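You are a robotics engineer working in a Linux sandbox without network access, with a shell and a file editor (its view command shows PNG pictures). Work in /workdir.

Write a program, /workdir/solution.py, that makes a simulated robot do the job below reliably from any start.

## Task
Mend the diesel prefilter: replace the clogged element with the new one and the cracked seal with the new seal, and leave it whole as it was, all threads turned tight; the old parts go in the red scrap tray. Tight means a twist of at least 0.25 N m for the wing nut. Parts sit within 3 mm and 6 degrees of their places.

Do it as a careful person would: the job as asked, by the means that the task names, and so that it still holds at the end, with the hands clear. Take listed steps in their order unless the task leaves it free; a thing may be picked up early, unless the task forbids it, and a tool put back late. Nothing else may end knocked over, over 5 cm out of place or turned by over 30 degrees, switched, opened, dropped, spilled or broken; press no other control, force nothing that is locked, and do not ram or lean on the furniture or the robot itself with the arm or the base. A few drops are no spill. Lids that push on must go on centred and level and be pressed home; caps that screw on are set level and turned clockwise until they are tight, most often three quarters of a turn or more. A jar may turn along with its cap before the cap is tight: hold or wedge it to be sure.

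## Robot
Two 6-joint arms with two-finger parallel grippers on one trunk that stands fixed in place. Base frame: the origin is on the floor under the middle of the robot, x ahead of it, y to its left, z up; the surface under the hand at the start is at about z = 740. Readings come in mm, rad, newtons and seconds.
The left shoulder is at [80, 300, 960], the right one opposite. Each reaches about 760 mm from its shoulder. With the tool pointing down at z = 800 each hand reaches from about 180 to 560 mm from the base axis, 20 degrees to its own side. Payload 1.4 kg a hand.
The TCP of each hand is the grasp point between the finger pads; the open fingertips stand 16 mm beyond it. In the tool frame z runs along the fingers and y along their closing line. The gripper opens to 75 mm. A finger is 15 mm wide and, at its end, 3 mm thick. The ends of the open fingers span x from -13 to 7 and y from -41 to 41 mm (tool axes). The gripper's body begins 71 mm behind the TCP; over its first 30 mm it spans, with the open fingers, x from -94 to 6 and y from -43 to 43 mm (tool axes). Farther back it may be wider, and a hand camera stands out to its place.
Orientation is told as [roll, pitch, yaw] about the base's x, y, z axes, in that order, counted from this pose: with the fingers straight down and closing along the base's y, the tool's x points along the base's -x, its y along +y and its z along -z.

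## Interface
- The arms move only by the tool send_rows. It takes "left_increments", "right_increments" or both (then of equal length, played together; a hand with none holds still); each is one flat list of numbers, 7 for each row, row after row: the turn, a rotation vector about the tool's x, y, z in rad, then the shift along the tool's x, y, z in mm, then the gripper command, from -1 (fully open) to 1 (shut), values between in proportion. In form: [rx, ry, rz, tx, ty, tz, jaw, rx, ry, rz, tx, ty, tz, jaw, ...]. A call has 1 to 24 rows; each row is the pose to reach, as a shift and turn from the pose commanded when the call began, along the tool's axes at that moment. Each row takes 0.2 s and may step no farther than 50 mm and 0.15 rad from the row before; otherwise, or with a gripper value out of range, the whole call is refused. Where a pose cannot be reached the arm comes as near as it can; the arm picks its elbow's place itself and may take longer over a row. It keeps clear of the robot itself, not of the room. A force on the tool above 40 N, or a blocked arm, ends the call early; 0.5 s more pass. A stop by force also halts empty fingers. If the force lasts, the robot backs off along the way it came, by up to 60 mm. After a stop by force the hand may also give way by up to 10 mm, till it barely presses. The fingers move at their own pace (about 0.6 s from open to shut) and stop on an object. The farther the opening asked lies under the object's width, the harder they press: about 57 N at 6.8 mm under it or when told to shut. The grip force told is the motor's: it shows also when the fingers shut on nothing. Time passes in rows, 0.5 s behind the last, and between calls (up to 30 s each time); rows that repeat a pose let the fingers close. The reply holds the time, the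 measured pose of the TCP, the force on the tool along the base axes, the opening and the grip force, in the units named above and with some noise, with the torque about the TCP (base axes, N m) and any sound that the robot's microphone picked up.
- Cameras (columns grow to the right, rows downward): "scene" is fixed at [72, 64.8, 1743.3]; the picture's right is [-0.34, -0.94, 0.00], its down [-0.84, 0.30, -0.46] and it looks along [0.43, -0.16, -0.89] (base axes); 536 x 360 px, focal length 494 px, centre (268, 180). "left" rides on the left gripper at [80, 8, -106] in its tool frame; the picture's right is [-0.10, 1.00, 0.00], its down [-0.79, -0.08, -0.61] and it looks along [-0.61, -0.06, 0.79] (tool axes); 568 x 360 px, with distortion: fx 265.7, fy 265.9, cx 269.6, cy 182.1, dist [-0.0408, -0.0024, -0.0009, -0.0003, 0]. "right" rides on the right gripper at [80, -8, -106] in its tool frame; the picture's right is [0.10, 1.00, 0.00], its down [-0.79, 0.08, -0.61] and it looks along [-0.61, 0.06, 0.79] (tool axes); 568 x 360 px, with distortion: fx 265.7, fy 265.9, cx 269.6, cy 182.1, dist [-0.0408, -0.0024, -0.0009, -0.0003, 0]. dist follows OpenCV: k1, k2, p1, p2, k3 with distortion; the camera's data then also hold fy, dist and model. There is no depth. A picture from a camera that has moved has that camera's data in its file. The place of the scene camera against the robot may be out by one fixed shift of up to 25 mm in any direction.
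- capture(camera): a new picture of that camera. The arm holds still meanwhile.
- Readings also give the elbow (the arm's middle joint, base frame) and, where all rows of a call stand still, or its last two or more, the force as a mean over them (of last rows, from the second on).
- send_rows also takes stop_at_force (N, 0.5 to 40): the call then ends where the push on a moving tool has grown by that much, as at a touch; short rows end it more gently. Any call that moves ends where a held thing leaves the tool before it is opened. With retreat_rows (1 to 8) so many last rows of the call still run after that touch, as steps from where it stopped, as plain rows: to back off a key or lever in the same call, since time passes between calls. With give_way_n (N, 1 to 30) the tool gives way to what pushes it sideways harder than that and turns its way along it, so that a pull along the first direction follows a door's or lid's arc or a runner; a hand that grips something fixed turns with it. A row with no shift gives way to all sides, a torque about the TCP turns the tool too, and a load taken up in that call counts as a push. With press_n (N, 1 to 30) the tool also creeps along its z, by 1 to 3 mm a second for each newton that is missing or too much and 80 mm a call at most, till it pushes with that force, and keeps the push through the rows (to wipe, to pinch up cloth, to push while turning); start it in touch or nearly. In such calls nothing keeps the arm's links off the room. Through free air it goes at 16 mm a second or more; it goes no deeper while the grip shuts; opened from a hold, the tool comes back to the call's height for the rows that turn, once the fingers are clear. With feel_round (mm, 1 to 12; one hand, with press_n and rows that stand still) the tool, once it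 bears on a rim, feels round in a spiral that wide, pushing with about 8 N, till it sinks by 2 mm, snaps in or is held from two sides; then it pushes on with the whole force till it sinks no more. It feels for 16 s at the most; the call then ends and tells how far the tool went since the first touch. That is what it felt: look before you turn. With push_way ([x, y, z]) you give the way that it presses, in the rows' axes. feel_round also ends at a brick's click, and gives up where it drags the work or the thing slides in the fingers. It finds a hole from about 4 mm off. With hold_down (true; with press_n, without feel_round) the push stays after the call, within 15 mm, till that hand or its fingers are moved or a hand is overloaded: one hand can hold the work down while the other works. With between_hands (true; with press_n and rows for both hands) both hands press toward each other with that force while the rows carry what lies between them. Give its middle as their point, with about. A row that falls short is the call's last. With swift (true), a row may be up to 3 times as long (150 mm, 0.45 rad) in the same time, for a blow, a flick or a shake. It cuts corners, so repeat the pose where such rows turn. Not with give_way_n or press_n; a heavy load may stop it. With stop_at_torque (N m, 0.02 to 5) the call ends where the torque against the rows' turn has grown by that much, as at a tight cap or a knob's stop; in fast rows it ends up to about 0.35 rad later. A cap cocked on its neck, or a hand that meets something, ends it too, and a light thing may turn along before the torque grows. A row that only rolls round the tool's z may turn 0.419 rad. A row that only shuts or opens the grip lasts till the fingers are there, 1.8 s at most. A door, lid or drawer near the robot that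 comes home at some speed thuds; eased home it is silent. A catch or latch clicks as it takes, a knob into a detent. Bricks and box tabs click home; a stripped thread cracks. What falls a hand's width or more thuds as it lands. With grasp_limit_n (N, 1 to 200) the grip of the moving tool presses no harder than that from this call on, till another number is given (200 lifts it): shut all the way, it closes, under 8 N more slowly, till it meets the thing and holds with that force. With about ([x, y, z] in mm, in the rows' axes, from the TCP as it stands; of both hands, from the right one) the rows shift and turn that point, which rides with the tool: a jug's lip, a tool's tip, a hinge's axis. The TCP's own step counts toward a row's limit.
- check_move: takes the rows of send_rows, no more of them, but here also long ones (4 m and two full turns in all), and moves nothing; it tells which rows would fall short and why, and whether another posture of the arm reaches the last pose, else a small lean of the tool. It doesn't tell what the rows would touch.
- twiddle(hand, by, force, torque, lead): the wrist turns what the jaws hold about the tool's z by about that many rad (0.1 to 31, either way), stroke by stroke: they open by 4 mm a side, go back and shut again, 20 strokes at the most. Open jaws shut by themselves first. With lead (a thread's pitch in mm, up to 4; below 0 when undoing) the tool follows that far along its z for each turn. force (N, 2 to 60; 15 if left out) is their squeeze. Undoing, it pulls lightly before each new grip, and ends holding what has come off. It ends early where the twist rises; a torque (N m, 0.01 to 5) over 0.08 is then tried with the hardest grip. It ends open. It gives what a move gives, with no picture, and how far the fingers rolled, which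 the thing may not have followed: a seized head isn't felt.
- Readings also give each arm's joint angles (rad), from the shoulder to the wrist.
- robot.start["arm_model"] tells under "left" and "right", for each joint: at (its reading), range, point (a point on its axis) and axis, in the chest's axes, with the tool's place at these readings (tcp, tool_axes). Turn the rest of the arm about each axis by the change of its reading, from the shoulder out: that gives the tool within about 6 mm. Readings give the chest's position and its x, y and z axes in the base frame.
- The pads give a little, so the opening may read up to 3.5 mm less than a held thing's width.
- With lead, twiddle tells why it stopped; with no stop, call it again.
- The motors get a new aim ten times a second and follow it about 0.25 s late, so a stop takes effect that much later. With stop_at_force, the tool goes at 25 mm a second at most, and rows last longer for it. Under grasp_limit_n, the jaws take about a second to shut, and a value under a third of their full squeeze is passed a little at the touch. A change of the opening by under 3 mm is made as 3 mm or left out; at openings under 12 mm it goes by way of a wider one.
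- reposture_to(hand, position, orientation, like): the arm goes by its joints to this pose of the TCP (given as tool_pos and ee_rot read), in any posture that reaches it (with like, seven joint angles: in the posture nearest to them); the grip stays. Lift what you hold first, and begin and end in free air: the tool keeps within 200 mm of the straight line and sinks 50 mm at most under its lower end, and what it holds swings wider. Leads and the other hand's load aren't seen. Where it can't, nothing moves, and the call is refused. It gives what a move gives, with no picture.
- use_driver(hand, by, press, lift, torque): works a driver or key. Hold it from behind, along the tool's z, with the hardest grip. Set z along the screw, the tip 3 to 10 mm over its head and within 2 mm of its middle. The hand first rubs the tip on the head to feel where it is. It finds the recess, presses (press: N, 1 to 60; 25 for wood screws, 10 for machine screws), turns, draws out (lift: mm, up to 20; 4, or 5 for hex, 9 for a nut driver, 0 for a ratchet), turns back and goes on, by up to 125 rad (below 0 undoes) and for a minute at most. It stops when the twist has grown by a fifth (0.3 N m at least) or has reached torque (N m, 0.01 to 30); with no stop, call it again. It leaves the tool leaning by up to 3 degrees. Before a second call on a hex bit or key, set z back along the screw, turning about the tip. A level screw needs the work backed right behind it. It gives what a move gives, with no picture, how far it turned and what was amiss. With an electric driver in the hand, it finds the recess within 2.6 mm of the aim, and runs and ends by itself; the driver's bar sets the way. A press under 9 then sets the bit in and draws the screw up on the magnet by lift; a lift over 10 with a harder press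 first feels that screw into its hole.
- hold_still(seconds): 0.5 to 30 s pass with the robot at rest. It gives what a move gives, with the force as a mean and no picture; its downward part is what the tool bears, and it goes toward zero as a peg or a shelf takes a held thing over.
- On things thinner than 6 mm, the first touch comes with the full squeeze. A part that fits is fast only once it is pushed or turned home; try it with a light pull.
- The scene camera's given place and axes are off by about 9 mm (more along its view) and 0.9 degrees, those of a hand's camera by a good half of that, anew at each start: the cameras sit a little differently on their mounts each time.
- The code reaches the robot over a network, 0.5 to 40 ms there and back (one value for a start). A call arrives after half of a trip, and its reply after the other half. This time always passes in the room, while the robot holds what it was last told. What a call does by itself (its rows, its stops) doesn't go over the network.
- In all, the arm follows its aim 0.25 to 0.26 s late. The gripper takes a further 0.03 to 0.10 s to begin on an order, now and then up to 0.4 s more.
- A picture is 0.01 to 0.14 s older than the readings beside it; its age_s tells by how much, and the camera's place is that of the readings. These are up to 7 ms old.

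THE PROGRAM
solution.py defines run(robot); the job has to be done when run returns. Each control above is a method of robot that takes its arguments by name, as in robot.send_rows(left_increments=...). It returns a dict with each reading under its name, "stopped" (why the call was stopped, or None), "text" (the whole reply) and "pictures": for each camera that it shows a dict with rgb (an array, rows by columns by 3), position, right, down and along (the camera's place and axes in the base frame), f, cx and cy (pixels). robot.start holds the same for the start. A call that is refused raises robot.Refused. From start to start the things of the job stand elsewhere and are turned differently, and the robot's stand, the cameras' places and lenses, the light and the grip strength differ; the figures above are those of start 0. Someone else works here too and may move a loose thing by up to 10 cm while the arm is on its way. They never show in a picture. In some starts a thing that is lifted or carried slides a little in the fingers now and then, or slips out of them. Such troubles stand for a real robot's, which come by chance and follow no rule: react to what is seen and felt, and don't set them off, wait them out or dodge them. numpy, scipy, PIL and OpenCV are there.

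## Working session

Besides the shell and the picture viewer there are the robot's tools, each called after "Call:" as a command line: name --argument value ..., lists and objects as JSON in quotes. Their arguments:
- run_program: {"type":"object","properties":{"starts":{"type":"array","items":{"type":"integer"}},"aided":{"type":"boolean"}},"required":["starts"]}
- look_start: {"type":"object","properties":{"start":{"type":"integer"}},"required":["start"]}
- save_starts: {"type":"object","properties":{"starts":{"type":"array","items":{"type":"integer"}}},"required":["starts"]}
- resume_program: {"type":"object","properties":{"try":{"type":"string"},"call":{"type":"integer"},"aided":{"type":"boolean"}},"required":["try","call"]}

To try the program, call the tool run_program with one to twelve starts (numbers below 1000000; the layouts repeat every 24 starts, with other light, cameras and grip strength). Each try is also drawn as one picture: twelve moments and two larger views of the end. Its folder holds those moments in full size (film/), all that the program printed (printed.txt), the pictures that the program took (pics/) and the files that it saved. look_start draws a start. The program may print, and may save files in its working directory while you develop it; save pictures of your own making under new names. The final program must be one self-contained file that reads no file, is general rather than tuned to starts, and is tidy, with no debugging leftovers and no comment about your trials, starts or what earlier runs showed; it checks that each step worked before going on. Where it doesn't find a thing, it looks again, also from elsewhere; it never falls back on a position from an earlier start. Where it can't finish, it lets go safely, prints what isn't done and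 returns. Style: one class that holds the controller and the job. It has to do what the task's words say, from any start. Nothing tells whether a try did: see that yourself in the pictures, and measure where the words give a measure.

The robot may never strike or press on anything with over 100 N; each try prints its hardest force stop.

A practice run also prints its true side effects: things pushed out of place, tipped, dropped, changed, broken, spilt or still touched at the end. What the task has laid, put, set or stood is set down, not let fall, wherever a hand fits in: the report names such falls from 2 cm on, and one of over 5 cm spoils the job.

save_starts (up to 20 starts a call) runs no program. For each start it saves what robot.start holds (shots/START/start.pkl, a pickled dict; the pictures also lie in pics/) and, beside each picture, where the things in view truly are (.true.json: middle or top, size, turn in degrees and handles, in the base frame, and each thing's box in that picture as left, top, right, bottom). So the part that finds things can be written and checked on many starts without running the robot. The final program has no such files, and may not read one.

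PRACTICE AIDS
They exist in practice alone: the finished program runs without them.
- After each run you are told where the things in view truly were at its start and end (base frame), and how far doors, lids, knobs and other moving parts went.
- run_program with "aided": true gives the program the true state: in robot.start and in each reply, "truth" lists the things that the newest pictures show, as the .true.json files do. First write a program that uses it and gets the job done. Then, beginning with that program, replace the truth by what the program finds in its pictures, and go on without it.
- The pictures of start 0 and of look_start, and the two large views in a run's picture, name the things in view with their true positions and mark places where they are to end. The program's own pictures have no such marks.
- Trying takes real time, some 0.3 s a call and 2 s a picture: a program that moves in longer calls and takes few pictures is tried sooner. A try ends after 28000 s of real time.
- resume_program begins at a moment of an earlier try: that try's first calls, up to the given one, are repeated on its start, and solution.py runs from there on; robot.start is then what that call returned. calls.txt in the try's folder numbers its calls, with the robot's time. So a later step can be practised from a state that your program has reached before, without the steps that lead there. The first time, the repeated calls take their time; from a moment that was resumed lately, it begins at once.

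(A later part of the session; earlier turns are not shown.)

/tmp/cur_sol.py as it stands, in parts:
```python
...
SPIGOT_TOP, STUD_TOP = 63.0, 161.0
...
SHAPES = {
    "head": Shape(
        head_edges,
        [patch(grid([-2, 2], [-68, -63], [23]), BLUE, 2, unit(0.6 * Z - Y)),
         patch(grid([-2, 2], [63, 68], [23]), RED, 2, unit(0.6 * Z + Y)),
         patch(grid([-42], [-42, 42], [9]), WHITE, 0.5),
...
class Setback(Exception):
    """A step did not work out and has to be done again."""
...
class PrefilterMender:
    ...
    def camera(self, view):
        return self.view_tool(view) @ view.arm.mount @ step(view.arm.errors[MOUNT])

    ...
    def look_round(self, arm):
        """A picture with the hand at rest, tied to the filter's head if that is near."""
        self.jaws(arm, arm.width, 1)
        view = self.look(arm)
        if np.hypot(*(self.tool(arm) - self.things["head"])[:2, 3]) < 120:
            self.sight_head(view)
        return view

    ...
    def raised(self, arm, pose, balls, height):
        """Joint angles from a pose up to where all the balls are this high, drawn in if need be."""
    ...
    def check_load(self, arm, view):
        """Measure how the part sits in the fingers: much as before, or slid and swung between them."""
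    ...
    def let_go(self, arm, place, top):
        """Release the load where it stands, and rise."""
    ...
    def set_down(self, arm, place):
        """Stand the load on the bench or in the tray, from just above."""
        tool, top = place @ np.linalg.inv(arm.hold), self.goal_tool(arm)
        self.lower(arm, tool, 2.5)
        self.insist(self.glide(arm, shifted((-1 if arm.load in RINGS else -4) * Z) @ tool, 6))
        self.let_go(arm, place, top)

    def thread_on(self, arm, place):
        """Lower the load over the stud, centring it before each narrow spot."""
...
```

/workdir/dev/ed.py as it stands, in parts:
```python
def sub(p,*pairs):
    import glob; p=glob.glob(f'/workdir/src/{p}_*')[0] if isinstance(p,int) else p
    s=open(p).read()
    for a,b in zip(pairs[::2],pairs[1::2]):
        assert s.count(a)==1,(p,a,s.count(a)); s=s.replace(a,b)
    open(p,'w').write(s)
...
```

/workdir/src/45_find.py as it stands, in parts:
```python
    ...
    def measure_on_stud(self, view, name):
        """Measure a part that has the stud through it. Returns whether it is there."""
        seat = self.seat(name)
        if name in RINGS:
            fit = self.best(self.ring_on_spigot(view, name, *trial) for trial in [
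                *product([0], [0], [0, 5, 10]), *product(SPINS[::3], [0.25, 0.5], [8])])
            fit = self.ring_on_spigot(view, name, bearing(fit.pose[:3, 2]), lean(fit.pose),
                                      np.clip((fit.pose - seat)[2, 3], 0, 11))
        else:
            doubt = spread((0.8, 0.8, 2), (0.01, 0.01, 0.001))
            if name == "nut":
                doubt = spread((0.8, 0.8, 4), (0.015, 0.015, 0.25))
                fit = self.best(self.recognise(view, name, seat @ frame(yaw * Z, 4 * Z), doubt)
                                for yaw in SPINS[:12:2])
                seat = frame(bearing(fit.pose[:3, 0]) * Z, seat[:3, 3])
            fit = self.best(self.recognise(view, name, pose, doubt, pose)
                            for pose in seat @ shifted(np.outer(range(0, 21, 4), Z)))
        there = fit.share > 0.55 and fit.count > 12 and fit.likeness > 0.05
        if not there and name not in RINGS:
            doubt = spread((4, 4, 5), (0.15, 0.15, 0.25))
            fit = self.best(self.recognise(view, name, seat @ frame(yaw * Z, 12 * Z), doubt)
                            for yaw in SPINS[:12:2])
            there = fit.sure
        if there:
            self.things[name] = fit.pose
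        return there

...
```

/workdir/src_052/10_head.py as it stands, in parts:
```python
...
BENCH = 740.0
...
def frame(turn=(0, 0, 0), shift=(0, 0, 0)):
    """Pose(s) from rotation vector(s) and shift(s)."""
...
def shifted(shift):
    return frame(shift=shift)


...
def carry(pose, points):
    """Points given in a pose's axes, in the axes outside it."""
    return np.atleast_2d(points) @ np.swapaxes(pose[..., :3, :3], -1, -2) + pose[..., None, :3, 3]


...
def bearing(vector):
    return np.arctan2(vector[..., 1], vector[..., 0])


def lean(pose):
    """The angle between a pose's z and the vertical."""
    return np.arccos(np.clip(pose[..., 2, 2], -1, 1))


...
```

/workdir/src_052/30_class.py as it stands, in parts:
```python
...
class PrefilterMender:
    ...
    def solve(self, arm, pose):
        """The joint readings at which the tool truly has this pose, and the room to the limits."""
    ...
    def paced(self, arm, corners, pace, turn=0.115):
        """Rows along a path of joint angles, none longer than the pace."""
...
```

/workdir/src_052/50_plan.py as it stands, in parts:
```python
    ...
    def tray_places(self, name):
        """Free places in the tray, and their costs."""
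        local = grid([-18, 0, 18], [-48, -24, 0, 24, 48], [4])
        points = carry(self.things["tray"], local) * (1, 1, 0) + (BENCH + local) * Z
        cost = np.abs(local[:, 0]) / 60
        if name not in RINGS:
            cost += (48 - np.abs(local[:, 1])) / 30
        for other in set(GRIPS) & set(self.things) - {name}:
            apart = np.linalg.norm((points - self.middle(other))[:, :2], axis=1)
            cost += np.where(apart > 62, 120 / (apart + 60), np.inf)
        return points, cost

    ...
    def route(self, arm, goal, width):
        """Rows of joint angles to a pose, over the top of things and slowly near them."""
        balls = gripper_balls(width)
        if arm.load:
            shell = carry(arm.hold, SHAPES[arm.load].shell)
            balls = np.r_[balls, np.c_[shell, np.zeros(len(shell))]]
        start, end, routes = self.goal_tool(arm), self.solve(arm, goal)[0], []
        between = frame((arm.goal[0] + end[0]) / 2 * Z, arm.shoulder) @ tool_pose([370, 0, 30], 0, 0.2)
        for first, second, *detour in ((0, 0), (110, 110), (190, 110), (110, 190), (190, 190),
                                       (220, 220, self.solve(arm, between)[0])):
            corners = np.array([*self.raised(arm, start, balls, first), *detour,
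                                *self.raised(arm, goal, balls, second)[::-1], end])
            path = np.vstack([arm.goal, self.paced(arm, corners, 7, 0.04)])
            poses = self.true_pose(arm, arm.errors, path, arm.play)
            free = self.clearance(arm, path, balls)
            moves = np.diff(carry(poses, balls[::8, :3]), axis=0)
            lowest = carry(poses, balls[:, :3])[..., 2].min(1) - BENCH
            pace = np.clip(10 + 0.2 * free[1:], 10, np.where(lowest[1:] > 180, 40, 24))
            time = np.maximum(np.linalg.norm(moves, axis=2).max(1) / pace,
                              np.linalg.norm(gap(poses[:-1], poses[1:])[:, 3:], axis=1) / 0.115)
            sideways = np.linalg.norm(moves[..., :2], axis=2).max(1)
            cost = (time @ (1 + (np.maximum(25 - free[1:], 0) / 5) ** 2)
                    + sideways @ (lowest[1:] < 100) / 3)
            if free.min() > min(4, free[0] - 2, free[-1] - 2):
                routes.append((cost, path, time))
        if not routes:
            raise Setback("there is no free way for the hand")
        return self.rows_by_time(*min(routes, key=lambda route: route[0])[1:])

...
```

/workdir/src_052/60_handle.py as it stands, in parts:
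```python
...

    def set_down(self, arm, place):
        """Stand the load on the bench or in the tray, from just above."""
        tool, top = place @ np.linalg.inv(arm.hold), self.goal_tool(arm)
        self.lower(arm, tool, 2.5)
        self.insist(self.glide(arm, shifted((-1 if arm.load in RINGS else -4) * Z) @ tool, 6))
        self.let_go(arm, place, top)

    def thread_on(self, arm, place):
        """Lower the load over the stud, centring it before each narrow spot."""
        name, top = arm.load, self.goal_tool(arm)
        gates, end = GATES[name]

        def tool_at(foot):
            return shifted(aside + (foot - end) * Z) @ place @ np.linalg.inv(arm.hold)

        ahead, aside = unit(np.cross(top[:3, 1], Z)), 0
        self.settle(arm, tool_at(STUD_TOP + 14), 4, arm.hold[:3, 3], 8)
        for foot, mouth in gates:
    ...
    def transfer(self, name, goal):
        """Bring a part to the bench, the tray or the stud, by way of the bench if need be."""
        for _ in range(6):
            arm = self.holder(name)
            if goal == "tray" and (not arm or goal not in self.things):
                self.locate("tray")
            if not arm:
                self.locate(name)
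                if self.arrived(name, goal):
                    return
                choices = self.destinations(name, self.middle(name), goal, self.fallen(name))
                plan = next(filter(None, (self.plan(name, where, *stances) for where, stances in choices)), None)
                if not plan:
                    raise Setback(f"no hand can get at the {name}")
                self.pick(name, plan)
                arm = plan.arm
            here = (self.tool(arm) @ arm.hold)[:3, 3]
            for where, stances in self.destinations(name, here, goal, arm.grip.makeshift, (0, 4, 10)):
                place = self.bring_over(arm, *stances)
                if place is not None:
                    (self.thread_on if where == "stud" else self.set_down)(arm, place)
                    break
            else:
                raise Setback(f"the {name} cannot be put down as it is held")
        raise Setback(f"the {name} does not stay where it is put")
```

```bash
cd /workdir/dev && cat full.py; cat lg.py; cat tb; cat mk
```

```text
TN={'new seal':'new seal','new element':'new element','collar':'element collar','bowl':'filter bowl','nut':'wing nut','old element':'clogged element','old seal':'cracked seal','rest':'seal rest','tray':'red scrap tray','leaflet':'leaflet'}
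HT={'new seal':6,'old seal':6,'new element':60,'old element':60,'collar':19,'bowl':92,'nut':23,'rest':12,'tray':30,'leaflet':265}
TRACE = []; _print = print
class Quit(BaseException): pass
def print(*a):
    TRACE.append(' '.join(map(str, a)))
    if TRACE[-1].startswith('Setback') and sum(x.startswith('Setback') for x in TRACE) > LIMIT: raise Quit
class Dev(PrefilterMender):
    def log(s, *a): print(s.robot.n, 't%.0f' % s.reading['clock'], *a)
    def err(s, name, pose):
        H = s.things['head']; p = carry(np.linalg.inv(H) @ pose, HT[name] / 2 * Z)[0]; out = f'at {p.round(1)} lean {np.degrees(lean(pose)):.0f}'
        t = s.robot.truth.get(TN[name]); fresh = any(x['name'] == TN[name] for x in s.robot.log[-1][2].get('truth') or [])
        if 'filter bowl' in s.robot.truth and not hasattr(s, 'fc'): s.fc = np.r_[s.robot.truth['filter bowl']['centre'][:2], BENCH]
        if t and fresh and hasattr(s, 'fc'):
            out += f" err {(p - (np.r_[t['centre'][:2], sum(t['foot_top_z']) / 2] - s.fc)).round(1)} tilt {t['tilt']}"
            if name == 'nut': out += ' yawerr %.0f' % np.degrees(wrap(gap(H, pose)[5] - np.radians(t['yaw'] + 90), np.pi))
        return out
    def recognise(s, *a, **k): f = super().recognise(*a, **k); s.__dict__.setdefault('_f', []).append(f); s._f = s._f[-12:]; return f
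    def q(s, pose):
        f = min(s._f, key=lambda f: np.abs(f.pose - pose).max()) if pose is not None else s.best(s._f); s._f = []
        return f'[{f.likeness:.2f} {f.share:.2f} {f.count}]'
    def measure(s, v, n): s._f = []; ok = super().measure(v, n); s.log('measure', n, ok, s.q(s.things[n] if ok else None), s.err(n, s.things[n])); return s.cheat(n, ok)
    def measure_on_stud(s, v, n): s._f = []; ok = super().measure_on_stud(v, n); s.log('onstud', n, ok, s.q(s.things[n] if ok else None), s.err(n, s.things.get(n, s.seat(n)))); return s.cheat(n, ok)
    def cheat(s, n, ok):
        t = s.robot.truth.get(TN[n])
        if not CHEAT or not t or t['tilt'] > 2: return ok
        P = s.things['head'] @ frame(Z * np.radians(t['yaw'] + 90), np.r_[t['centre'][:2], sum(t['foot_top_z']) / 2 - HT[n] / 2] - s.fc)
        if not ok or (n in RINGS and s.on_stud(n)): s.things[n] = P
        return True
    def spot(s, v, n): ok = super().spot(v, n); s.log('spot', n, ok, s.err(n, s.things[n]) if ok else ''); return ok
    def check_load(s, arm, v):
        h = arm.hold; s._f = []; r = super().check_load(arm, v); P = s.view_tool(v) @ arm.hold; d = gap(h, arm.hold)
        s.log('load', arm.load, s.q(P), 'change %.1f %.0f' % (np.linalg.norm(d[:3]), np.degrees(np.linalg.norm(d[3:]))), 'open', s.opening(arm), s.err(arm.load, P)); return r
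    def sight_head(s, v, *a):
        b = s.view_tool(v); ok = super().sight_head(v, *a); d = np.linalg.norm((s.view_tool(v) - b)[:3, 3])
        if not ok or d > 1.5: s.log('head', v.arm.name, ok, 'shift %.1f' % d)
        return ok
    def settle(s, arm, goal, *a, **k):
        n = s.robot.n; ok = super().settle(arm, goal, *a, **k)
        if not ok: s.log('settle FAILED', (s.tool(arm) - goal)[:3, 3])
        return ok
    def pick(s, n, plan):
        s.log('PICK', n, plan.arm.name, 'grip', [g.tool.tobytes() for g in GRIPS[n]].index(plan.grip.tool.tobytes()), 'cost %.1f' % plan.cost); super().pick(n, plan); s.log('picked', s.opening(plan.arm))
    def let_go(s, arm, place, *a): s.log('let go', arm.load, 'off', (s.tool(arm) @ arm.hold - place)[:3, 3].round(1), 'F', s.read(arm, 'force')); super().let_go(arm, place, *a)
    def send(s, arm, *a, **k):
        n = len(s.robot.log)
        try: return super().send(arm, *a, **k)
        finally:
            for _, _, o in s.robot.log[n:]:
                x = [x[:150] for x in o['text'].split('\n') if 'heard' in x or 'out of reach' in x]
                if x or o['stopped']: s.log('!!', (o['stopped'] or '')[:80], *x, '@', '/'.join(f.name for f in traceback.extract_stack()[-4:-1]))
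    def persist(s, action, *a):
        s.log('== STEP', action.__name__, *a); s.stage = getattr(s, 'stage', -1) + 1
        return s.stage < getattr(s, 'skip', 0) or super().persist(action, *a)
def finish(job):
    open('trace.txt', 'w').write('\n'.join(TRACE) + '\n'); job.robot.save()
    _print('t=%.0f' % job.reading['clock'], ' | '.join(x[:70] for x in TRACE if x.startswith(('Setback', 'Not done', 'The filter', 'Traceback')))[:400])
def run(robot):
    job = begin(robot, *RESUME, cls=Dev)
    if RESUME: job.skip, job.stage = job.stage, -1
    try: job.mend()
    except Quit: pass
    except Exception: print(traceback.format_exc())
    finally: finish(job)
RESUME = (); LIMIT = 8; CHEAT = False
import sys,pickle,glob; sys.path.insert(0,'/workdir/dev')
src=''.join(open(f).read() for f in sorted(glob.glob('/workdir/src/[1-8]*.py')))+open('/workdir/dev/rec.py').read()
import os; open(f'/tmp/cs{os.getpid()}','w').write(src); os.replace(f'/tmp/cs{os.getpid()}','/tmp/cur_sol.py'); sys.path.insert(0,'/tmp')
from cur_sol import *
from mont import mont
class Run:
    def __init__(s,name):
        s.D=pickle.load(open(glob.glob(f'/workdir/runs/{name}*/log.pkl')[0],'rb')); s.n0=s.D['n']-len(s.D['log'])+1
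    def call(s,n): return s.D['log'][n-s.n0]
    def job(s,n): return restore({k:v for k,v in s.D['states'][n].items() if k!='surveys'}|{'reading':{k:v for k,v in s.D['states'][n]['reading'].items() if k!='pictures'}},None)
    def caps(s): return [n for n in range(s.n0+1,s.D['n']+1) if s.call(n)[0]=='capture']
    def truth(s,n):
        t={}
        for m in range(s.n0,n+1):
            for x in s.call(m)[2].get('truth') or []: t[x['name']]=x
        return t
    def view(s,n,after=True):
        j=s.job(n if after else n-1); name,k,o=s.call(n); j.robot=SimpleNamespace(capture=lambda **k:o)
        return j,j.look(j.arms[HANDS.index(k['camera'])])
def up(v,s): return cv2.resize(np.clip(np.asarray(v.lens['rgb'],np.float32)*v.arm.gain,0,255).astype(np.uint8),None,fx=s,fy=s,interpolation=cv2.INTER_CUBIC)
def px(j,v,P): return j.project(v,carry(np.linalg.inv(j.camera(v)),P))
def dots(im,uv,s,col=(0,255,0),r=1):
    for u in np.atleast_2d(uv):
        if np.all(np.abs(u)<2000): cv2.circle(im,tuple(np.round(((u+.5)*s-.5)*16).astype(int).tolist()),int(r*16),col,-1,cv2.LINE_AA,4)
def crop(im,c,s,w,h=None,tag=None):
    h=h or w; c=np.ravel(c)
    M=np.float32([[1,0,-round(c[0]*s-w/2)],[0,1,-round(c[1]*s-h/2)]]); im=np.ascontiguousarray(cv2.warpAffine(im,M,(w,h))[::-1,::-1])
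    if tag is not None: cv2.putText(im,str(tag),(3,13),0,.45,(0,0,0),3); cv2.putText(im,str(tag),(3,13),0,.45,(255,255,0),1)
    return im
def sheet(ims,cols=4): mont(ims,'/tmp/m.png',cols,rot=False)
def ray(j,v,uv):
    p=v.lens; K=np.array([[p['f'],0,p['cx']-.5],[0,p['fy'],p['cy']-.5],[0,0,1]])
    n=cv2.undistortPoints(np.asarray(uv,float).reshape(-1,1,2),K,np.array(p['dist'],float)).reshape(-1,2); C=j.camera(v)
    return C[:3,3],np.c_[n,np.ones(len(n))]@C[:3,:3].T
def rectify(j,v,origin,ex,ey,w,h,s):
    g=grid(np.arange(h*s),np.arange(w*s)); P=np.asarray(origin,float)+np.outer(g[:,1]/s,ex)+np.outer(g[:,0]/s,ey)
    return cv2.remap(up(v,1),np.float32(px(j,v,P)).reshape(int(h*s),int(w*s),2),None,cv2.INTER_CUBIC)
TN={'new seal':'new seal','new element':'new element','collar':'element collar','bowl':'filter bowl','nut':'wing nut','old element':'clogged element','old seal':'cracked seal','rest':'seal rest','tray':'red scrap tray','leaflet':'leaflet'}
HT={'new seal':6,'old seal':6,'new element':60,'old element':60,'collar':19,'bowl':92,'nut':23,'rest':12,'tray':30,'leaflet':265}
def tpose(j,t,name,fc=None):
    t=t[TN[name]]; H=j.things['head']; c=np.round(H[:2,3]/50)*50 if fc is None else np.array(fc[:2])
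    return H@frame(Z*np.radians(t['yaw']+90),[*(t['centre'][:2]-c),sum(t['foot_top_z'])/2-BENCH-HT[name]/2])
#!/bin/bash
# troubles of runs matching $1
for d in /workdir/runs/$1*; do echo "## ${d##*/}"; grep -v 'torque grew' $d/trace.txt | grep -E -B${2:-0} '^Setback|!!|FAILED|Error' | grep -v -E '^--|^Setback: a move' | cut -c1-${3:-210} | head -${4:-8}; done
#!/bin/bash
cd /workdir; cat src/[1-8]*.py dev/rec.py $(for f in "$@"; do echo dev/$f; done) > solution.py; python3 -m py_compile solution.py
```

```bash
cd /workdir/dev && sed -n '98,137p;184,205p' ../runs/052_start195/trace.txt | cut -c1-170; sed -n 72,87p ../src/27_grips.py
```

```text
404 t643 measure nut True [0.90 0.89 54] at [ -14.8 -182.3   13.1] lean 0 err [-1.8 -0.3  1.6] tilt 0 yawerr 0
408 t648 picked 45.0
409 t651 !! stopped in row 8 (right hand): the held thing left the tool; the commanded pose  heard: thud @ bring_over/travel/follow_route
Setback: the nut has slipped out of the fingers
412 t656 spot nut False 
415 t660 spot nut True at [ -29.1 -164.3    9.1] lean 90 err [ 0.9 -0.3  0.1] tilt 90 yawerr -31
418 t664 spot nut True at [ -28.6 -163.9    9.1] lean 90 err [1.4 0.1 0.1] tilt 90 yawerr -32
418 t664 measure nut True [0.80 0.80 40] at [ -28.6 -163.9    9.2] lean 90 err [1.4 0.1 0.2] tilt 90 yawerr -31
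418 t664 PICK nut right grip 7 cost 10.6
421 t670 measure nut True [0.90 0.75 41] at [ -29.5 -162.8    9.2] lean 90 err [0.5 1.2 0.2] tilt 90 yawerr -31
426 t679 picked 15.2
430 t687 load nut [0.50 0.96 23] change 0.9 20 open 13.9 at [  30.1 -173.2   67.2] lean 29 err [-0.9 -1.2  0.7] tilt 29 yawerr 1
433 t693 load nut [0.47 0.96 25] change 0.4 0 open 13.9 at [  33.1 -175.3   54.4] lean 90 err [-0.9 -1.3  1.9] tilt 90 yawerr -20
435 t695 let go nut off [-0.5 -1.   2. ] F [-2.6 -0.7  5.9]
442 t702 spot nut True at [  36.  -174.1    9.1] lean 90 err [ 1.  -0.1  0.1] tilt 90 yawerr -6
442 t702 measure nut True [0.91 0.81 42] at [  36.1 -174.1    9.2] lean 90 err [ 1.1 -0.1  0.2] tilt 90 yawerr -6
442 t702 PICK nut right grip 10 cost 9.0
445 t709 measure nut True [0.75 0.63 31] at [  34.5 -173.5    9.1] lean 90 err [-0.5  0.5  0.1] tilt 90 yawerr -8
451 t716 picked 44.3
454 t724 load nut [0.43 0.84 42] change 2.9 5 open 44.3 at [  10.7 -176.7   55.1] lean 17 err [-2.3  0.3  1.6] tilt 19 yawerr -15
457 t728 load nut [0.46 0.78 39] change 0.2 0 open 44.3 at [  37.6 -221.8   59.6] lean 19 err [-1.4 -1.8  1.6] tilt 22 yawerr -16
459 t731 let go nut off [4.1 0.4 1.3] F [-5.9  2.   4.9]
466 t739 measure nut True [0.87 0.90 60] at [  37.4 -228.2   16. ] lean 2 err [-3.6 -0.2  4.5] tilt 0 yawerr -0
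466 t739 PICK nut right grip 0 cost 3.1
469 t745 measure nut True [0.88 0.94 62] at [  40.2 -228.1   15.7] lean 2 err [-0.8 -0.1  4.2] tilt 0 yawerr -0
477 t753 picked 45.0
480 t758 load nut [0.12 0.84 54] change 0.8 2 open 45.0 at [ -1.1  -0.2 185.6] lean 2 err [-1.1  0.8  4.1] tilt 2 yawerr -0
487 t763 load nut [0.10 0.91 58] change 0.6 1 open 45.0 at [  0.7   1.1 175.7] lean 2 err [-1.3  2.1  3.7] tilt 2 yawerr -0
490 t765 load nut [0.12 0.91 58] change 0.3 0 open 45.0 at [  0.2   1.  182.5] lean 0 err [-0.8  1.   5. ] tilt 3 yawerr -1
494 t768 load nut [0.27 0.84 54] change 0.4 3 open 45.0 at [  0.   -0.3 176.3] lean 4 err [-1.   2.7  4.3] tilt 4 yawerr -0
497 t770 load nut [0.35 0.91 59] change 0.4 1 open 45.0 at [  0.2  -2.5 181.5] lean 1 err [-0.8  2.5  5.5] tilt 2 yawerr -0
503 t774 load nut [0.26 0.86 55] change 0.3 1 open 45.0 at [  0.4  -0.4 176.3] lean 3 err [-0.6  2.6  4.3] tilt 1 yawerr 0
506 t776 load nut [0.35 0.94 61] change 0.7 1 open 45.0 at [ -1.3   0.2 180.2] lean 2 err [-0.3  2.2  5.2] tilt 2 yawerr -0
511 t779 load nut [0.22 0.88 57] change 0.4 1 open 45.0 at [ -0.8   2.7 171.7] lean 1 err [-0.8  2.7  4.7] tilt 0 yawerr 0
514 t781 load nut [0.32 0.86 56] change 0.3 1 open 45.0 at [  0.5  -2.  178.5] lean 0 err [-0.5  2.   6. ] tilt 0 yawerr 0
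521 t786 load nut [0.31 0.89 58] change 0.6 2 open 45.0 at [  0.2  -3.8 176.6] lean 2 err [-0.8  3.2  4.6] tilt 1 yawerr 1
524 t788 load nut [0.35 0.92 60] change 0.3 1 open 45.0 at [ -2.1   2.5 181.4] lean 1 err [-1.1  2.5  5.4] tilt 2 yawerr -0
529 t792 load nut [0.38 0.83 54] change 0.4 1 open 45.0 at [ -0.7   2.8 171.7] lean 1 err [-0.7  2.8  4.7] tilt 0 yawerr -0
Setback: the nut does not go over the stud
534 t802 load nut [0.26 0.89 58] change 1.5 5 open 45.0 at [ -0.6  -2.5 190. ] lean 6 err [ 1.4 -2.5  6. ] tilt 7 yawerr -0
Setback: the nut does not go over the stud
688 t928 load nut [0.54 0.97 62] change 0.5 0 open 45.0 at [ -2.5  -1.  177.4] lean 1 err [-1.5 -0.   4.4] tilt 2 yawerr 0
693 t932 load nut [0.52 0.92 59] change 0.2 1 open 45.0 at [  1.4   0.  175.5] lean 1 err [-1.6  1.   3.5] tilt 1 yawerr -0
696 t934 load nut [0.53 0.95 61] change 0.1 0 open 45.0 at [  0.3   1.3 181. ] lean 1 err [-1.7  0.3  4. ] tilt 1 yawerr -0
700 t937 settle FAILED [-0.12 -0.81  1.74]
703 t939 load nut [0.52 0.95 61] change 0.2 0 open 45.0 at [  0.2   0.6 175. ] lean 1 err [-1.8  0.6  3. ] tilt 0 yawerr 0
706 t941 load nut [0.61 0.92 59] change 0.2 0 open 45.0 at [  2.6   1.3 184.4] lean 1 err [-1.4  0.3  3.4] tilt 1 yawerr 0
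710 t944 settle FAILED [-0.88  0.39 -2.42]
713 t946 load nut [0.54 0.98 63] change 0.3 2 open 45.0 at [  1.1   0.2 174.5] lean 2 err [-0.9  0.2  2.5] tilt 3 yawerr 0
716 t948 load nut [0.55 0.97 62] change 0.1 0 open 45.0 at [ -2.9   0.1 176.1] lean 1 err [-1.9  0.1  3.1] tilt 1 yawerr 0
720 t952 settle FAILED [ 0.81  0.19 -1.57]
723 t954 load nut [0.54 0.92 59] change 0.4 1 open 45.0 at [ -1.5   0.2 170. ] lean 0 err [-1.5  0.2  3. ] tilt 0 yawerr 0
723 t954 let go nut off [-1.5  0.4  3. ] F [1.8 1.3 4.2]
730 t961 head right False shift 0.0
730 t961 onstud nut True [0.65 0.89 58] at [  0.    0.2 167.6] lean 0 err [0.  0.2 0.6] tilt 0 yawerr -1
733 t965 onstud nut True [0.92 0.92 58] at [ -0.1   0.1 168.2] lean 0 err [-0.1  0.1  1.2] tilt 0 yawerr -0
739 t974 !! stopped in row 6 (right hand): the torque grew by the amount asked; the commande @ screw_on/run_down/swing
744 t981 head right False shift 0.0
744 t981 onstud nut True [0.75 0.88 57] at [  0.   -0.1 168.3] lean 0 err [ 0.  -0.1  1.8] tilt 0 yawerr -0
753 t999 head right False shift 0.0
753 t999 onstud nut True [0.84 0.91 62] at [  0.2  -0.1 168.2] lean 0 err [ 0.2 -0.1  1.7] tilt 0 yawerr -0
756 t1001 head right False shift 0.0
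    "new seal": by_the_wall(),
}
# On the way down the stud: at which heights of its foot a part meets a narrow spot, and with
# which of its own heights; then the height at which it is let go.
GATES = {
    "new seal": ([(66, 0)], 63.5),
    "new element": ([(STUD_TOP, 0)], SEATS["new element"]),
    "collar": ([(STUD_TOP, 0)], SEATS["collar"]),
    "bowl": ([(125, 0), (75, 86)], SEATS["bowl"]),
    "nut": ([(STUD_TOP, 0)], NUT_FREE),
}


class Setback(Exception):
    """A step did not work out and has to be done again."""
```

```bash
cd /workdir/dev && cat ed.py && cat > /tmp/e1.py <<'E'
import sys; sys.path.insert(0,'/workdir/dev')
from ed import *
sub(50,'''        for first, second, *detour in ((0, 0), (110, 110), (190, 110), (110, 190), (190, 190),
                                       (220, 220, self.solve(arm, between)[0])):
            corners = np.array([*self.raised(arm, start, balls, first), *detour,
                                *self.raised(arm, goal, balls, second)[::-1], end])
            path = np.vstack([arm.goal, self.paced(arm, corners, 7, 0.04)])
''','''        for first, second, arch in [(0, 0, 0), *product((110, 190), (110, 190), [0]), (220, 220, None),
                                    *product((0, 110, 190), (0, 110, 190), (0.15, 0.35))]:
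            if arch and len(routes) > 1:
                break
            up = [arm.goal, *self.raised(arm, start, balls, first)]
            down = [*self.raised(arm, goal, balls, second)[::-1], end]
            middle = self.solve(arm, between)[0] if arch is None else (up[-1] + down[0]) / 2 - arch * np.eye(6)[1]
            path = np.vstack([arm.goal, self.paced(arm, np.array([*up[1:], middle, *down]), 7, 0.04)])
''')
sub(60,'''    def set_down(self, arm, place):
        """Stand the load on the bench or in the tray, from just above."""
''','''    def set_down(self, arm, place, floor):
        """Stand the load on the bench or in the tray, from just above. A slight lean rights itself."""
''','''4) * Z) @ tool, 6))
        self.let_go(arm, place, top)
''','''4) * Z) @ tool, 6))
        if lean(place) < 1:
            place = frame(bearing(place[:3, 0]) * Z, place[:3, 3])
        lowest = carry(place, SHAPES[arm.load].shell)[:, 2].min()
        self.let_go(arm, shifted((floor - lowest) * Z) @ place, top)

    def check_nut(self, arm):
        """Measure the held nut as it bears on the stud: if it seems too high, it is farther from the camera."""
        self.check_load(arm, self.look_round(arm))
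        tool, ray = self.tool(arm), (arm.hold - arm.mount)[:3, 3]
        error = min(BENCH + STUD_TOP + 0.5 - (tool @ arm.hold)[2, 3], 0)
        arm.hold = shifted(ray * error / (tool[2, :3] @ ray)) @ arm.hold
''','''                if name == "nut":
                    self.check_load(arm, self.look_round(arm))
''','''                if name == "nut":
                    self.check_nut(arm)
''','''                if place is not None:
                    (self.thread_on if where == "stud" else self.set_down)(arm, place)
                    break
            else:
                raise Setback(f"the {name} cannot be put down as it is held")
''','''                if place is not None:
                    break
            else:
                raise Setback(f"the {name} cannot be put down as it is held")
            if where == "stud":
                self.thread_on(arm, place)
            else:
                self.set_down(arm, place, BENCH + TRAY_FLOOR * (where == "tray"))
''')
sub(50,'[-48, -24, 0, 24, 48], [4])','[-48, -24, 0, 24, 48], [TRAY_FLOOR])')
E
python3 /tmp/e1.py; sed -n 1,45p ../src/10_head.py; grep -n "steady" ../src/2*.py; grep -n "def paced" -A14 ../src/30_class.py
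```

```text
def sub(p,*pairs):
    import glob; p=glob.glob(f'/workdir/src/{p}_*')[0] if isinstance(p,int) else p
    s=open(p).read()
    for a,b in zip(pairs[::2],pairs[1::2]):
        assert s.count(a)==1,(p,a,s.count(a)); s=s.replace(a,b)
    open(p,'w').write(s)
def cut(p,a,b,new):
    import glob; p=glob.glob(f'/workdir/src/{p}_*')[0] if isinstance(p,int) else p
    s=open(p).read(); i=s.index(a); j=s.index(b,i+1) if b else len(s); open(p,'w').write(s[:i]+new+s[j:])
"""Mend the diesel prefilter: new element, new seal, old parts into the scrap tray.

The filter is bolted down, so it serves as the landmark on which both arms and their
cameras are calibrated. Every part is found by its colours, measured by its edges,
and measured again in the fingers before it is threaded over the stud.
Lengths are in mm, angles in rad, poses are 4 x 4 matrices.
"""
from contextlib import suppress
from dataclasses import dataclass
from itertools import product
from types import SimpleNamespace
from typing import Callable

import cv2
import numpy as np
from scipy.spatial.transform import Rotation

HANDS = ("right", "left")
BENCH = 740.0
OPEN = 75.0
DEGREE = np.pi / 180
X, Y, Z = np.eye(3)


# ---------------------------------------------------------------- poses

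def frame(turn=(0, 0, 0), shift=(0, 0, 0)):
    """Pose(s) from rotation vector(s) and shift(s)."""
    turn, shift = np.broadcast_arrays(np.asarray(turn, float), np.asarray(shift, float))
    pose = np.zeros(turn.shape[:-1] + (4, 4))
    matrices = Rotation.from_rotvec(turn.reshape(-1, 3).copy()).as_matrix()
    pose[..., :3, :3] = matrices.reshape(turn.shape[:-1] + (3, 3))
    pose[..., :3, 3] = shift
    pose[..., 3, 3] = 1
    return pose


def shifted(shift):
    return frame(shift=shift)


def turned(axis, angle):
    return frame(turn=np.multiply.outer(angle, axis))


../src/25_parts.py:60:    It stands up by itself from the steady tilt, and looks the same after a turn by its symmetry.
../src/25_parts.py:71:    steady: float = 0.35
../src/25_parts.py:192:        rests=[np.eye(4), lying(9, 7, roll=0.3), lying(9, 7, roll=-0.3)], steady=0.5,
../src/25_parts.py:200:        rests=[np.eye(4), lying(15, 7, 1.87), lying(12, 7, np.pi)], steady=0.8, yaw_stride=0.4),
214:    def paced(self, arm, corners, pace, turn=0.115):
215-        """Rows along a path of joint angles, none longer than the pace."""
216-        corners = np.vstack([arm.goal, corners])
217-        fine = np.vstack([corners[:1]] + [np.linspace(a, b, 13)[1:]
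218-                                          for a, b in zip(corners, corners[1:])])
219-        poses = self.forward(arm, fine)
220-        steps = np.linalg.norm(gap(poses[:-1], poses[1:]).reshape(-1, 2, 3), axis=2)
221-        return self.rows_by_time(fine, (steps / (pace, turn)).max(1))
222-
223-    @staticmethod
224-    def rows_by_time(path, durations):
225-        time = np.r_[0, np.cumsum(durations + 1e-9)]
226-        moments = np.linspace(0, time[-1], int(np.ceil(time[-1])) + 1)[1:]
227-        return np.transpose([np.interp(moments, time, column) for column in path.T])
228-
```

```bash
cd /workdir/dev && cat ../src/25_parts.py ../src/27_grips.py
```

```text
# ---------------------------------------------------------------- the gripper

FINGER_OUTLINE = np.array([
    (6.4, 20.5, -46), (6.1, 13.3, -28), (5.2, 7.3, -11), (5.2, 5.5, 0), (5.05, 2.7, 15.5),
    (4.5, 1.6, 16), (4.5, 0.25, 16), (-6.5, 0.25, 15.8), (-15.7, 0.1, 5), (-28.6, 0.75, -10),
    (-48.3, 2.1, -32)])


def finger_edges(opening):
    edges = []
    for side in (1, -1):
        outline = (FINGER_OUTLINE + Y * opening / 2) * (1, side, 1)
        edges += [line(a, b, 4, side * BRIGHTER) for a, b in zip(outline, outline[1:])]
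    return np.concatenate(edges)


def gripper_balls(opening):
    """Balls (x, y, z, radius) in the tool's axes that stand for fingers, rail, camera and wrist.

    The first is the wrist's motor, which does not turn with the tool and is placed later.
    The radii at the fingertips are negative, since they may touch lightly.
    """
    front, back = FINGER_OUTLINE[:5], FINGER_OUTLINE[:6:-1]
    finger = []
    for z in (16, 12, 7, 1, -6, -14, -22, -30, -38, -46):
        last, first = np.interp(z, front[:, 2], front[:, 0]), np.interp(z, back[:, 2], back[:, 0])
        first -= max(0, back[0, 2] - z)
        thickness = np.interp(z, front[:, 2], front[:, 1])
        for share in np.linspace(0, 1, int((last - first) / 11) + 2):
            x = first + share * (last - first)
            finger += [(x, opening / 2, z), (x, opening / 2 + thickness * (0.5 + share / 2), z)]
    half = max(58, opening / 2 + 31)
    points = np.r_[finger, np.multiply(finger, (1, -1, 1)),
                   grid([-94, 7], np.linspace(-half, half, 13), [-55, -72, -90]),
                   grid(np.linspace(-83, -4, 7), [-half, half], [-55, -72, -90])]
    return np.r_[[(-45, 0, -165, 42)], np.c_[points, np.interp(points[:, 2], (0, 12), (0, -2))],
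                 grid(np.linspace(-87, 0, 8), np.linspace(7 - half, half - 7, 10), [-62], [7]),
                 grid([-45], [0], [-110, -140], [32]), grid([-45], [0], [-180, -220], [45]),
                 grid([5, 25, 45, 65], [-10, 10], [-123], [7]), grid([85], [-14, 14], [-120], [20])]


# ---------------------------------------------------------------- the things
# Each thing's origin is in the middle of its foot, with z up as it stands in the filter.

SEAL_RADIUS = 26.0
SPIGOT_TOP, STUD_TOP = 63.0, 161.0
PITCH, NUT_FREE = 1.25, 155.5
WING = np.array([(9.5, 3.6), (14.5, 4.6), (22.4, 12), (21.5, 22.3), (14.7, 22.4), (9.5, 14.8)])
SEATS = {"old seal": 50, "new seal": 50, "old element": 63, "new element": 63,
         "collar": 123, "bowl": 56, "nut": 148}
RINGS = ("old seal", "new seal")


@dataclass
class Shape:
    """What a thing looks like, what room it takes, and how it can lie on the bench.

    It stands up by itself from the steady tilt, and looks the same after a turn by its symmetry.
    A search tries it at these strides, with its middle within the hollow of its colour.
    """

    edges: Callable
    patches: list
    colour: int
    middle: tuple
    cylinders: list = ()
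    boxes: list = ()
    rests: list = (np.eye(4),)
    steady: float = 0.35
    symmetry: float = 0.0
    stride: float = 6.0
    yaw_stride: float = 0.25
    hollow: float = 8.0
    side_patches: list = ()

    def __post_init__(self):
        self.side_patches = np.concatenate(self.side_patches or self.patches)
        self.patches = np.concatenate(self.patches)
        self.hulls = [np.concatenate([circle(radius, height, 4 * int(radius / 6 + 1), (x, y))
                                      for height in (foot, top)])
                      for x, y, radius, foot, top in self.cylinders]
        self.hulls += [carry(middle, grid(*zip(-half, half))) for middle, half in self.boxes]
        self.shell = np.concatenate(self.hulls)
        self.bounds = self.shell.min(0), self.shell.max(0)

    def looks(self, pose):
        """The patches for a pose: on its side, a thing's metal ends mirror the bench."""
        return self.side_patches if lean(pose) > 0.9 else self.patches


def head_edges(eye):
    washers = [rim(7.95, 10, 10, -BRIGHTER, centre) for centre in product((-37, 37), (-62, 62))]
    return np.concatenate([
        slab((-49.5, -74.55, 3.2), (49.5, 74.55, 7.4), eye, 5, WARMER),
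        slab((-47.95, -45.1, 9.1), (-36.15, 45.1, 9.1), eye, 3.9, -BRIGHTER),
        rim(33.6, 34, 16, ANY), *washers])


def nut_edges(eye):
    hub = drum(8.85, 0.6, 13.8, eye, PALER)
    edges = [hub[np.abs(hub[:, 0]) > 4], bore(4.4, 0, 13.8, eye, BRIGHTER)]
    for side in (1, -1):
        corners = np.c_[np.zeros(len(WING)), WING * (side, 1)]
        for start, end in zip(corners, corners[1:]):
            in_view = side * np.cross(end - start, X) @ (eye - start) > 0
            face = 2.1 * X * np.sign(eye[0]) * (-1 if in_view else 1)
            edge = line(start + face, end + face, int(np.linalg.norm(end - start) / 2), PALER)
            edges.append(around(edge, corners.mean(0), eye))
    return np.concatenate(edges)


def collar_edges(eye):
    return np.r_[drum(16.95, 0.9, 2.7, eye, ANY), drum(11.6, 3, 19, eye, ANY),
                 bore(6.3, 0, 19, eye, BRIGHTER)]


def bowl_edges(eye):
    top, hole = rim(27.4, 91.7, 48, ANY), bore(4.6, 89, 92, eye, ANY)
    steepness = unit(eye - 92 * Z)[2]
    if steepness > 0.78:
        return np.r_[top, hole]
    cap = np.r_[drum(27.75, 83, 91.8, eye, ANY), hole]
    if steepness > 0.45:
        return np.r_[cap, top[top[:, :2] @ unit(eye[:2]) > 12]]
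    wall, joint = drum(27.3, 0, 80, eye, PALER), top if steepness > 0 else rim(27.6, 83, 48, ANY)
    return np.r_[cap, wall[wall[:, 2] < 80], joint[joint[:, :2] @ unit(eye[:2]) > 12]]


def leaflet_edges(eye):
    left, right = carry(LEAFLET_FACE, [(0, 210, 0), (0, 210, 200), (0, -210, 0), (0, -210, 200)]
                        ).reshape(2, 2, 3)
    return np.r_[line(left[1], left[0], 12, -PALER), line(left[0], right[0], 40, -PALER),
                 line(right[0], right[1], 12, -PALER)]


def lying(height, middle, pitch=np.pi / 2, roll=0.0):
    """The pose of a thing that has fallen over, with the middle of its axis at this height."""
    return frame(pitch * Y, height * Z) @ frame(roll * Z, -middle * Z)


def element_edges(eye):
    caps, pleats = (drum(radius, 0.3, 59.7, eye, ANY) for radius in (20.3, 19.85))
    end = rim(20.25, 59.5 if eye[2] > 30 else 0.5, 40, ANY)
    return np.r_[caps[caps[:, 5] == 0], pleats[pleats[:, 5] != 0], bore(6.4, 0, 60, eye, BRIGHTER),
                 end[end[:, :2] @ unit(eye[:2]) > 9]]


def element(pleats, caps):
    return Shape(
        element_edges,
        [*caps, mantle(20, (9, 30, 51), pleats, 2), mantle(26, (10, 30, 50), pleats, -3, BESIDE),
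         patch([(0, 0, -9), (0, 0, 69)], pleats, -0.4, [-Z, Z], BESIDE)],
        pleats, (0, 0, 30), cylinders=[(0, 0, 20.3, 0, 60)], rests=[np.eye(4), lying(20.3, 30)],
        side_patches=[mantle(20, (7, 30, 53), pleats, 4), mantle(25, (5, 30, 55), pleats, -2, BESIDE),
                      mantle(20, (-4, 64), pleats, -2, SQUARELY)])


def seal(colour, change, sparse, rests):
    return Shape(
        lambda eye: hoop(SEAL_RADIUS, 3, 3, eye, change, sparse),
        [patch(circle(SEAL_RADIUS, 3, 24), colour, 2), patch(circle(15, 3, 8), colour, -0.5),
         patch(circle(35, 3, 12), colour, -0.5)],
        colour, (0, 0, 3), cylinders=[(*at[:2], 3, 0.5, 5.5) for at in circle(SEAL_RADIUS, 0, 20)],
        rests=rests, stride=4, hollow=26)


LEAFLET_FACE = frame(30 * DEGREE * Y, -96 * X)
BARE_BENCH = patch(np.r_[circle(15, 0, 4), circle(45, 0, 8)], WOOD, 1)
TRAY_RIM = slab((-63.5, -93.3, 30), (63.5, 93.3, 30), Z, 30, ANY)
TRAY_OUTWARD = np.cross(TRAY_RIM[:, 3:6], Z)
SHAPES = {
    "head": Shape(
        head_edges,
        [patch(grid([-2, 2], [-68, -63], [23]), BLUE, 2, unit(0.6 * Z - Y)),
         patch(grid([-2, 2], [63, 68], [23]), RED, 2, unit(0.6 * Z + Y)),
         patch(grid([-42], [-42, 42], [9]), WHITE, 0.5),
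         patch(grid([-44, -30, 22, 44], [-69, -50, 50, 69], [8]), GREY, 3),
         patch(grid([-58, 58], [-66, -40, 40, 66], [4]), WOOD, 1.5),
         patch(grid([-42, -25, 25, 42], [-83, 83], [4]), WOOD, 1.5)],
        GREY, (0, 0, 4), symmetry=2 * np.pi, stride=9, hollow=15, boxes=[box((-50, -75, 0), (50, 75, 9))],
        cylinders=[(0, 0, 33.6, 8, 34), (0, 0, 27, 34, 50), (0, 0, 25.5, 50, 57.5),
                   (0, 0, 22, 50, SPIGOT_TOP), (0, 0, 5.5, SPIGOT_TOP, 135), (0, 0, 4, 135, STUD_TOP)]
        + [(0, y, 9.5, 12, 30) for y in (-66, -54, -41, 41, 54, 66)]),
    "nut": Shape(
        nut_edges,
        [patch(grid([0], [-19, -14, 14, 19], [12, 18]), YELLOW, 2), mantle(8, [6], YELLOW, 2),
         patch(grid([0], [-29, 29], [8, 18]), YELLOW, -0.8), mantle(15, [2], YELLOW, -1, BESIDE),
         patch(grid([-16, 16], [-19, 19], [14]), YELLOW, -0.8)],
        YELLOW, (0, 0, 7), symmetry=np.pi, stride=4,
        rests=[np.eye(4), lying(9, 7, roll=0.3), lying(9, 7, roll=-0.3)], steady=0.5,
        cylinders=[(0, 0, 9.3, 0, 14)] + [(0, y, 2.5, 8, 23) for y in (-20, -16, -12, 12, 16, 20)]),
    "collar": Shape(
        collar_edges,
        [patch(circle(9.5, 18, 8), WHITE, 1, Z), patch(circle(14, 2, 10), GREY, 1),
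         patch(circle(9.5, 16, 8), GREY, 1, -Z), patch([0, 0, 19], WHITE, -0.2, Z),
         patch(circle(23, -2, 12), GREY, -1.5), mantle(17, [16], GREY, -1, BESIDE)],
        GREY, (0, 0, 7), cylinders=[(0, 0, 17, 0, 3), (0, 0, 12, 3, 19)], stride=4,
        rests=[np.eye(4), lying(15, 7, 1.87), lying(12, 7, np.pi)], steady=0.8, yaw_stride=0.4),
    "bowl": Shape(
        bowl_edges,
        [lid(29, 89, GREY, 2), mantle(27, [87], GREY, 0.5), mantle(27, (20, 60), GREY, -0.5)],
        GREY, (0, 0, 86), cylinders=[(0, 0, 27.8, 0, 92)], rests=[np.eye(4), lying(27.6, 46)],
        stride=5, yaw_stride=0.16, hollow=26,
        side_patches=[mantle(27.5, [87.5], GREY, 3, SQUARELY), mantle(35, [87], GREY, -1.5, BESIDE),
                      mantle(23, (6, 25, 45), AMBER, 2.5, BESIDE),
                      mantle(34, (6, 25, 45), AMBER, -1, BESIDE),
                      patch(circle(15, 125, 6), GREY, -1), mantle(24, (25, 50), GREY, -0.5, BESIDE)]),
    "old element": element(BLACK, [patch(circle(14, 60, 8), BLACK, -1, Z),
                                   patch(circle(2, 60, 3), BLACK, 0.4, Z)]),
    "new element": element(YELLOW, [lid(20, 60, GREY, 1)]),
    "old seal": seal(CHARCOAL, MORE_RED, 3, [np.eye(4)]),
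    "new seal": seal(GREEN, REDDER, 1, [np.eye(4), shifted(12 * Z)]),
    "rest": Shape(
        lambda eye: slab((-15.8, -39.8, 12), (15.8, 39.8, 12), eye, 3, -BRIGHTER),
        [patch(grid([-10, 10], [-35, 0, 35], [12]), WOOD, 1)],
        WOOD, (0, 0, 12), symmetry=np.pi, boxes=[box((-16, -40, 0), (16, 40, 12))]),
    "tray": Shape(
        lambda eye: slab((-63.5, -93.3, 0), (63.5, 93.3, 30), eye, 9, -REDDER, taper=4),
        [patch(TRAY_RIM[:, :3] - 6 * TRAY_OUTWARD - 6 * Z, RED, 2),
         patch(TRAY_RIM[:, :3] + 6 * TRAY_OUTWARD, RED, -1.5, -TRAY_OUTWARD),
         patch(TRAY_RIM[:, :3] + 6 * TRAY_OUTWARD - 30 * Z, RED, -1.5, TRAY_OUTWARD)],
        RED, (0, 0, 4), symmetry=np.pi, stride=9, yaw_stride=0.15,
        boxes=[box((-65, -95, -10), (65, 95, 4)), box((-69, -99, 0), (-58, 99, 32)),
               box((58, -99, 0), (69, 99, 32)), box((-69, -99, 0), (69, -88, 32)),
               box((-69, 88, 0), (69, 99, 32))]),
    "leaflet": Shape(
        leaflet_edges,
        [patch(carry(LEAFLET_FACE, grid([0], np.linspace(-204, 204, 12), [6, 130])), GREY, 2),
         patch(carry(LEAFLET_FACE, grid([0], [-204, 204], [30, 60, 90])), WHITE, 1),
         patch(carry(LEAFLET_FACE, grid([0], [-222, 222], [40, 70, 100])), WHITE, -1),
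         patch(grid([-106], np.linspace(-200, 200, 12), [0]), WOOD, 1.5)],
        GREY, (-60, 0, 62), symmetry=2 * np.pi, stride=16,
        boxes=[box((0, -210, 0), (200, 210, 306), LEAFLET_FACE)]),
}


# ---------------------------------------------------------------- the grips

@dataclass
class Grip:
    """A way to hold a part: the tool's pose in the part's axes, and how the fingers are set.

    In a backed grip the fingertips ride on what the part lies on. A makeshift grip only serves
    to stand a fallen part up, or to bring it to where there is more room.
    """

    tool: np.ndarray
    gape: float
    width: float
    force: float
    cost: float = 0.0
    backed: bool = False
    makeshift: bool = False


def across(height, pad, tilts, *fingers, heading=0.0, makeshift=False, backed=False):
    """Grips across a part, with a point of the pads on its axis at this height."""
    return [Grip(tool_pose(height * Z, heading, tilt) @ shifted(np.negative(pad)), *fingers,
                 0 if makeshift else 8 * abs(tilt + 0.3), backed, makeshift) for tilt in tilts]


def by_the_ends(length, depth):
    """Grips on the two ends of a part that lies on its side."""
    return [Grip(shifted(length / 2 * Z) @ turned(Y, -np.pi / 2) @ tool_pose(-depth * Z, heading),
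                 min(length + 20, OPEN), length, 20, makeshift=True)
            for heading in (np.pi / 2, -np.pi / 2)]


def by_the_wall():
    """Grips on a ring's wall: leaning outward, or upright where the ring is backed from below."""
    wall = shifted([-SEAL_RADIUS, 0, 3])
    grips = []
    for heading in (np.pi / 2, -np.pi / 2):
        for tilt, cost in ((0, 0), (-0.3, 1), (0.25, 2), (-0.5, 3)):
            leaning = wall @ turned(Y, -0.65) @ tool_pose([0, 0, 0], heading, tilt) @ shifted([1, 0, -11])
            grips.append(Grip(leaning, 17, 7.5, 25, cost))
        for tilt in (-0.38, -0.48):
            upright = wall @ tool_pose([0, 0, 0], heading, tilt) @ shifted([3.5, 0, -14])
            grips.append(Grip(upright, 18, 6.3, 25, 3, backed=True))
    return grips


BEAM_FRONT, BEAM_TOP, MAST, OTHER_ARM = 150.0, 865.0, 80.0, 285.0
NUT_GAPE, NUT_SPAN, NUT_PINCH, NUT_SQUEEZE = 57, 44.8, 41, 38
STROKE = np.pi + 0.015  # half a turn, and the wrist's lost motion
CLASP = tool_pose(3 * Z, 0, -0.3) @ shifted(-7 * Z)
SPINS = np.arange(24) * np.pi / 12
TILTS = (-0.3, -0.1, 0.1, 0.3, 0.55, 0.8)
SIDE_TILTS = (0.9, 1.05, 1.2, 1.35, 1.57, 1.9, -0.6, -0.8, -1.05, -1.3, -1.57, -1.9)
ELEMENT_GRIPS = (across(46, (-2, 0, 5), TILTS, 60, 39.5, 20) + by_the_ends(60, -5)
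                 + across(46, (-2, 0, 5), SIDE_TILTS, 60, 39.5, 20, makeshift=True))
GRIPS = {
    "nut": (across(16.5, (-2, 0, 5), TILTS, 58, NUT_SPAN, 30) + by_the_ends(14, -10)
            + across(16.5, (-3, 0, 7.5), SIDE_TILTS, 58, 44.2, 20, makeshift=True, backed=True)
            + across(8, (-1, 0, 11), TILTS, 40, 17.3, 20, heading=np.pi / 2, makeshift=True)),
    "bowl": (across(72, (-2, 0, 5), TILTS, OPEN, 54.6, 25)
             + across(72, (-2, 0, 5), SIDE_TILTS, OPEN, 54.6, 25, makeshift=True)
             + across(45, (-2, 0, 5), (1.3, -1.3), OPEN, 54.6, 25, makeshift=True)
             + across(22, (-2, 0, 5), (1.8, -1.8), OPEN, 54.6, 25, makeshift=True)),
    "collar": (across(13, (-1, 0, 11), TILTS, 45, 22.8, 20)
               + across(13, (-1, 0, 11), (1.3, 1.42, 1.57), 45, 22.8, 20, makeshift=True)
               + across(1.5, (-1, 0, 10), (1.9, -1.9, 2.55, 2.8), 50, 33, 15, makeshift=True)),
    "old element": ELEMENT_GRIPS,
    "new element": ELEMENT_GRIPS,
    "old seal": by_the_wall(),
    "new seal": by_the_wall(),
}
# On the way down the stud: at which heights of its foot a part meets a narrow spot, and with
# which of its own heights; then the height at which it is let go.
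GATES = {
    "new seal": ([(66, 0)], 63.5),
    "new element": ([(STUD_TOP, 0)], SEATS["new element"]),
    "collar": ([(STUD_TOP, 0)], SEATS["collar"]),
    "bowl": ([(125, 0), (75, 86)], SEATS["bowl"]),
    "nut": ([(STUD_TOP, 0)], NUT_FREE),
}


class Setback(Exception):
    """A step did not work out and has to be done again."""
```

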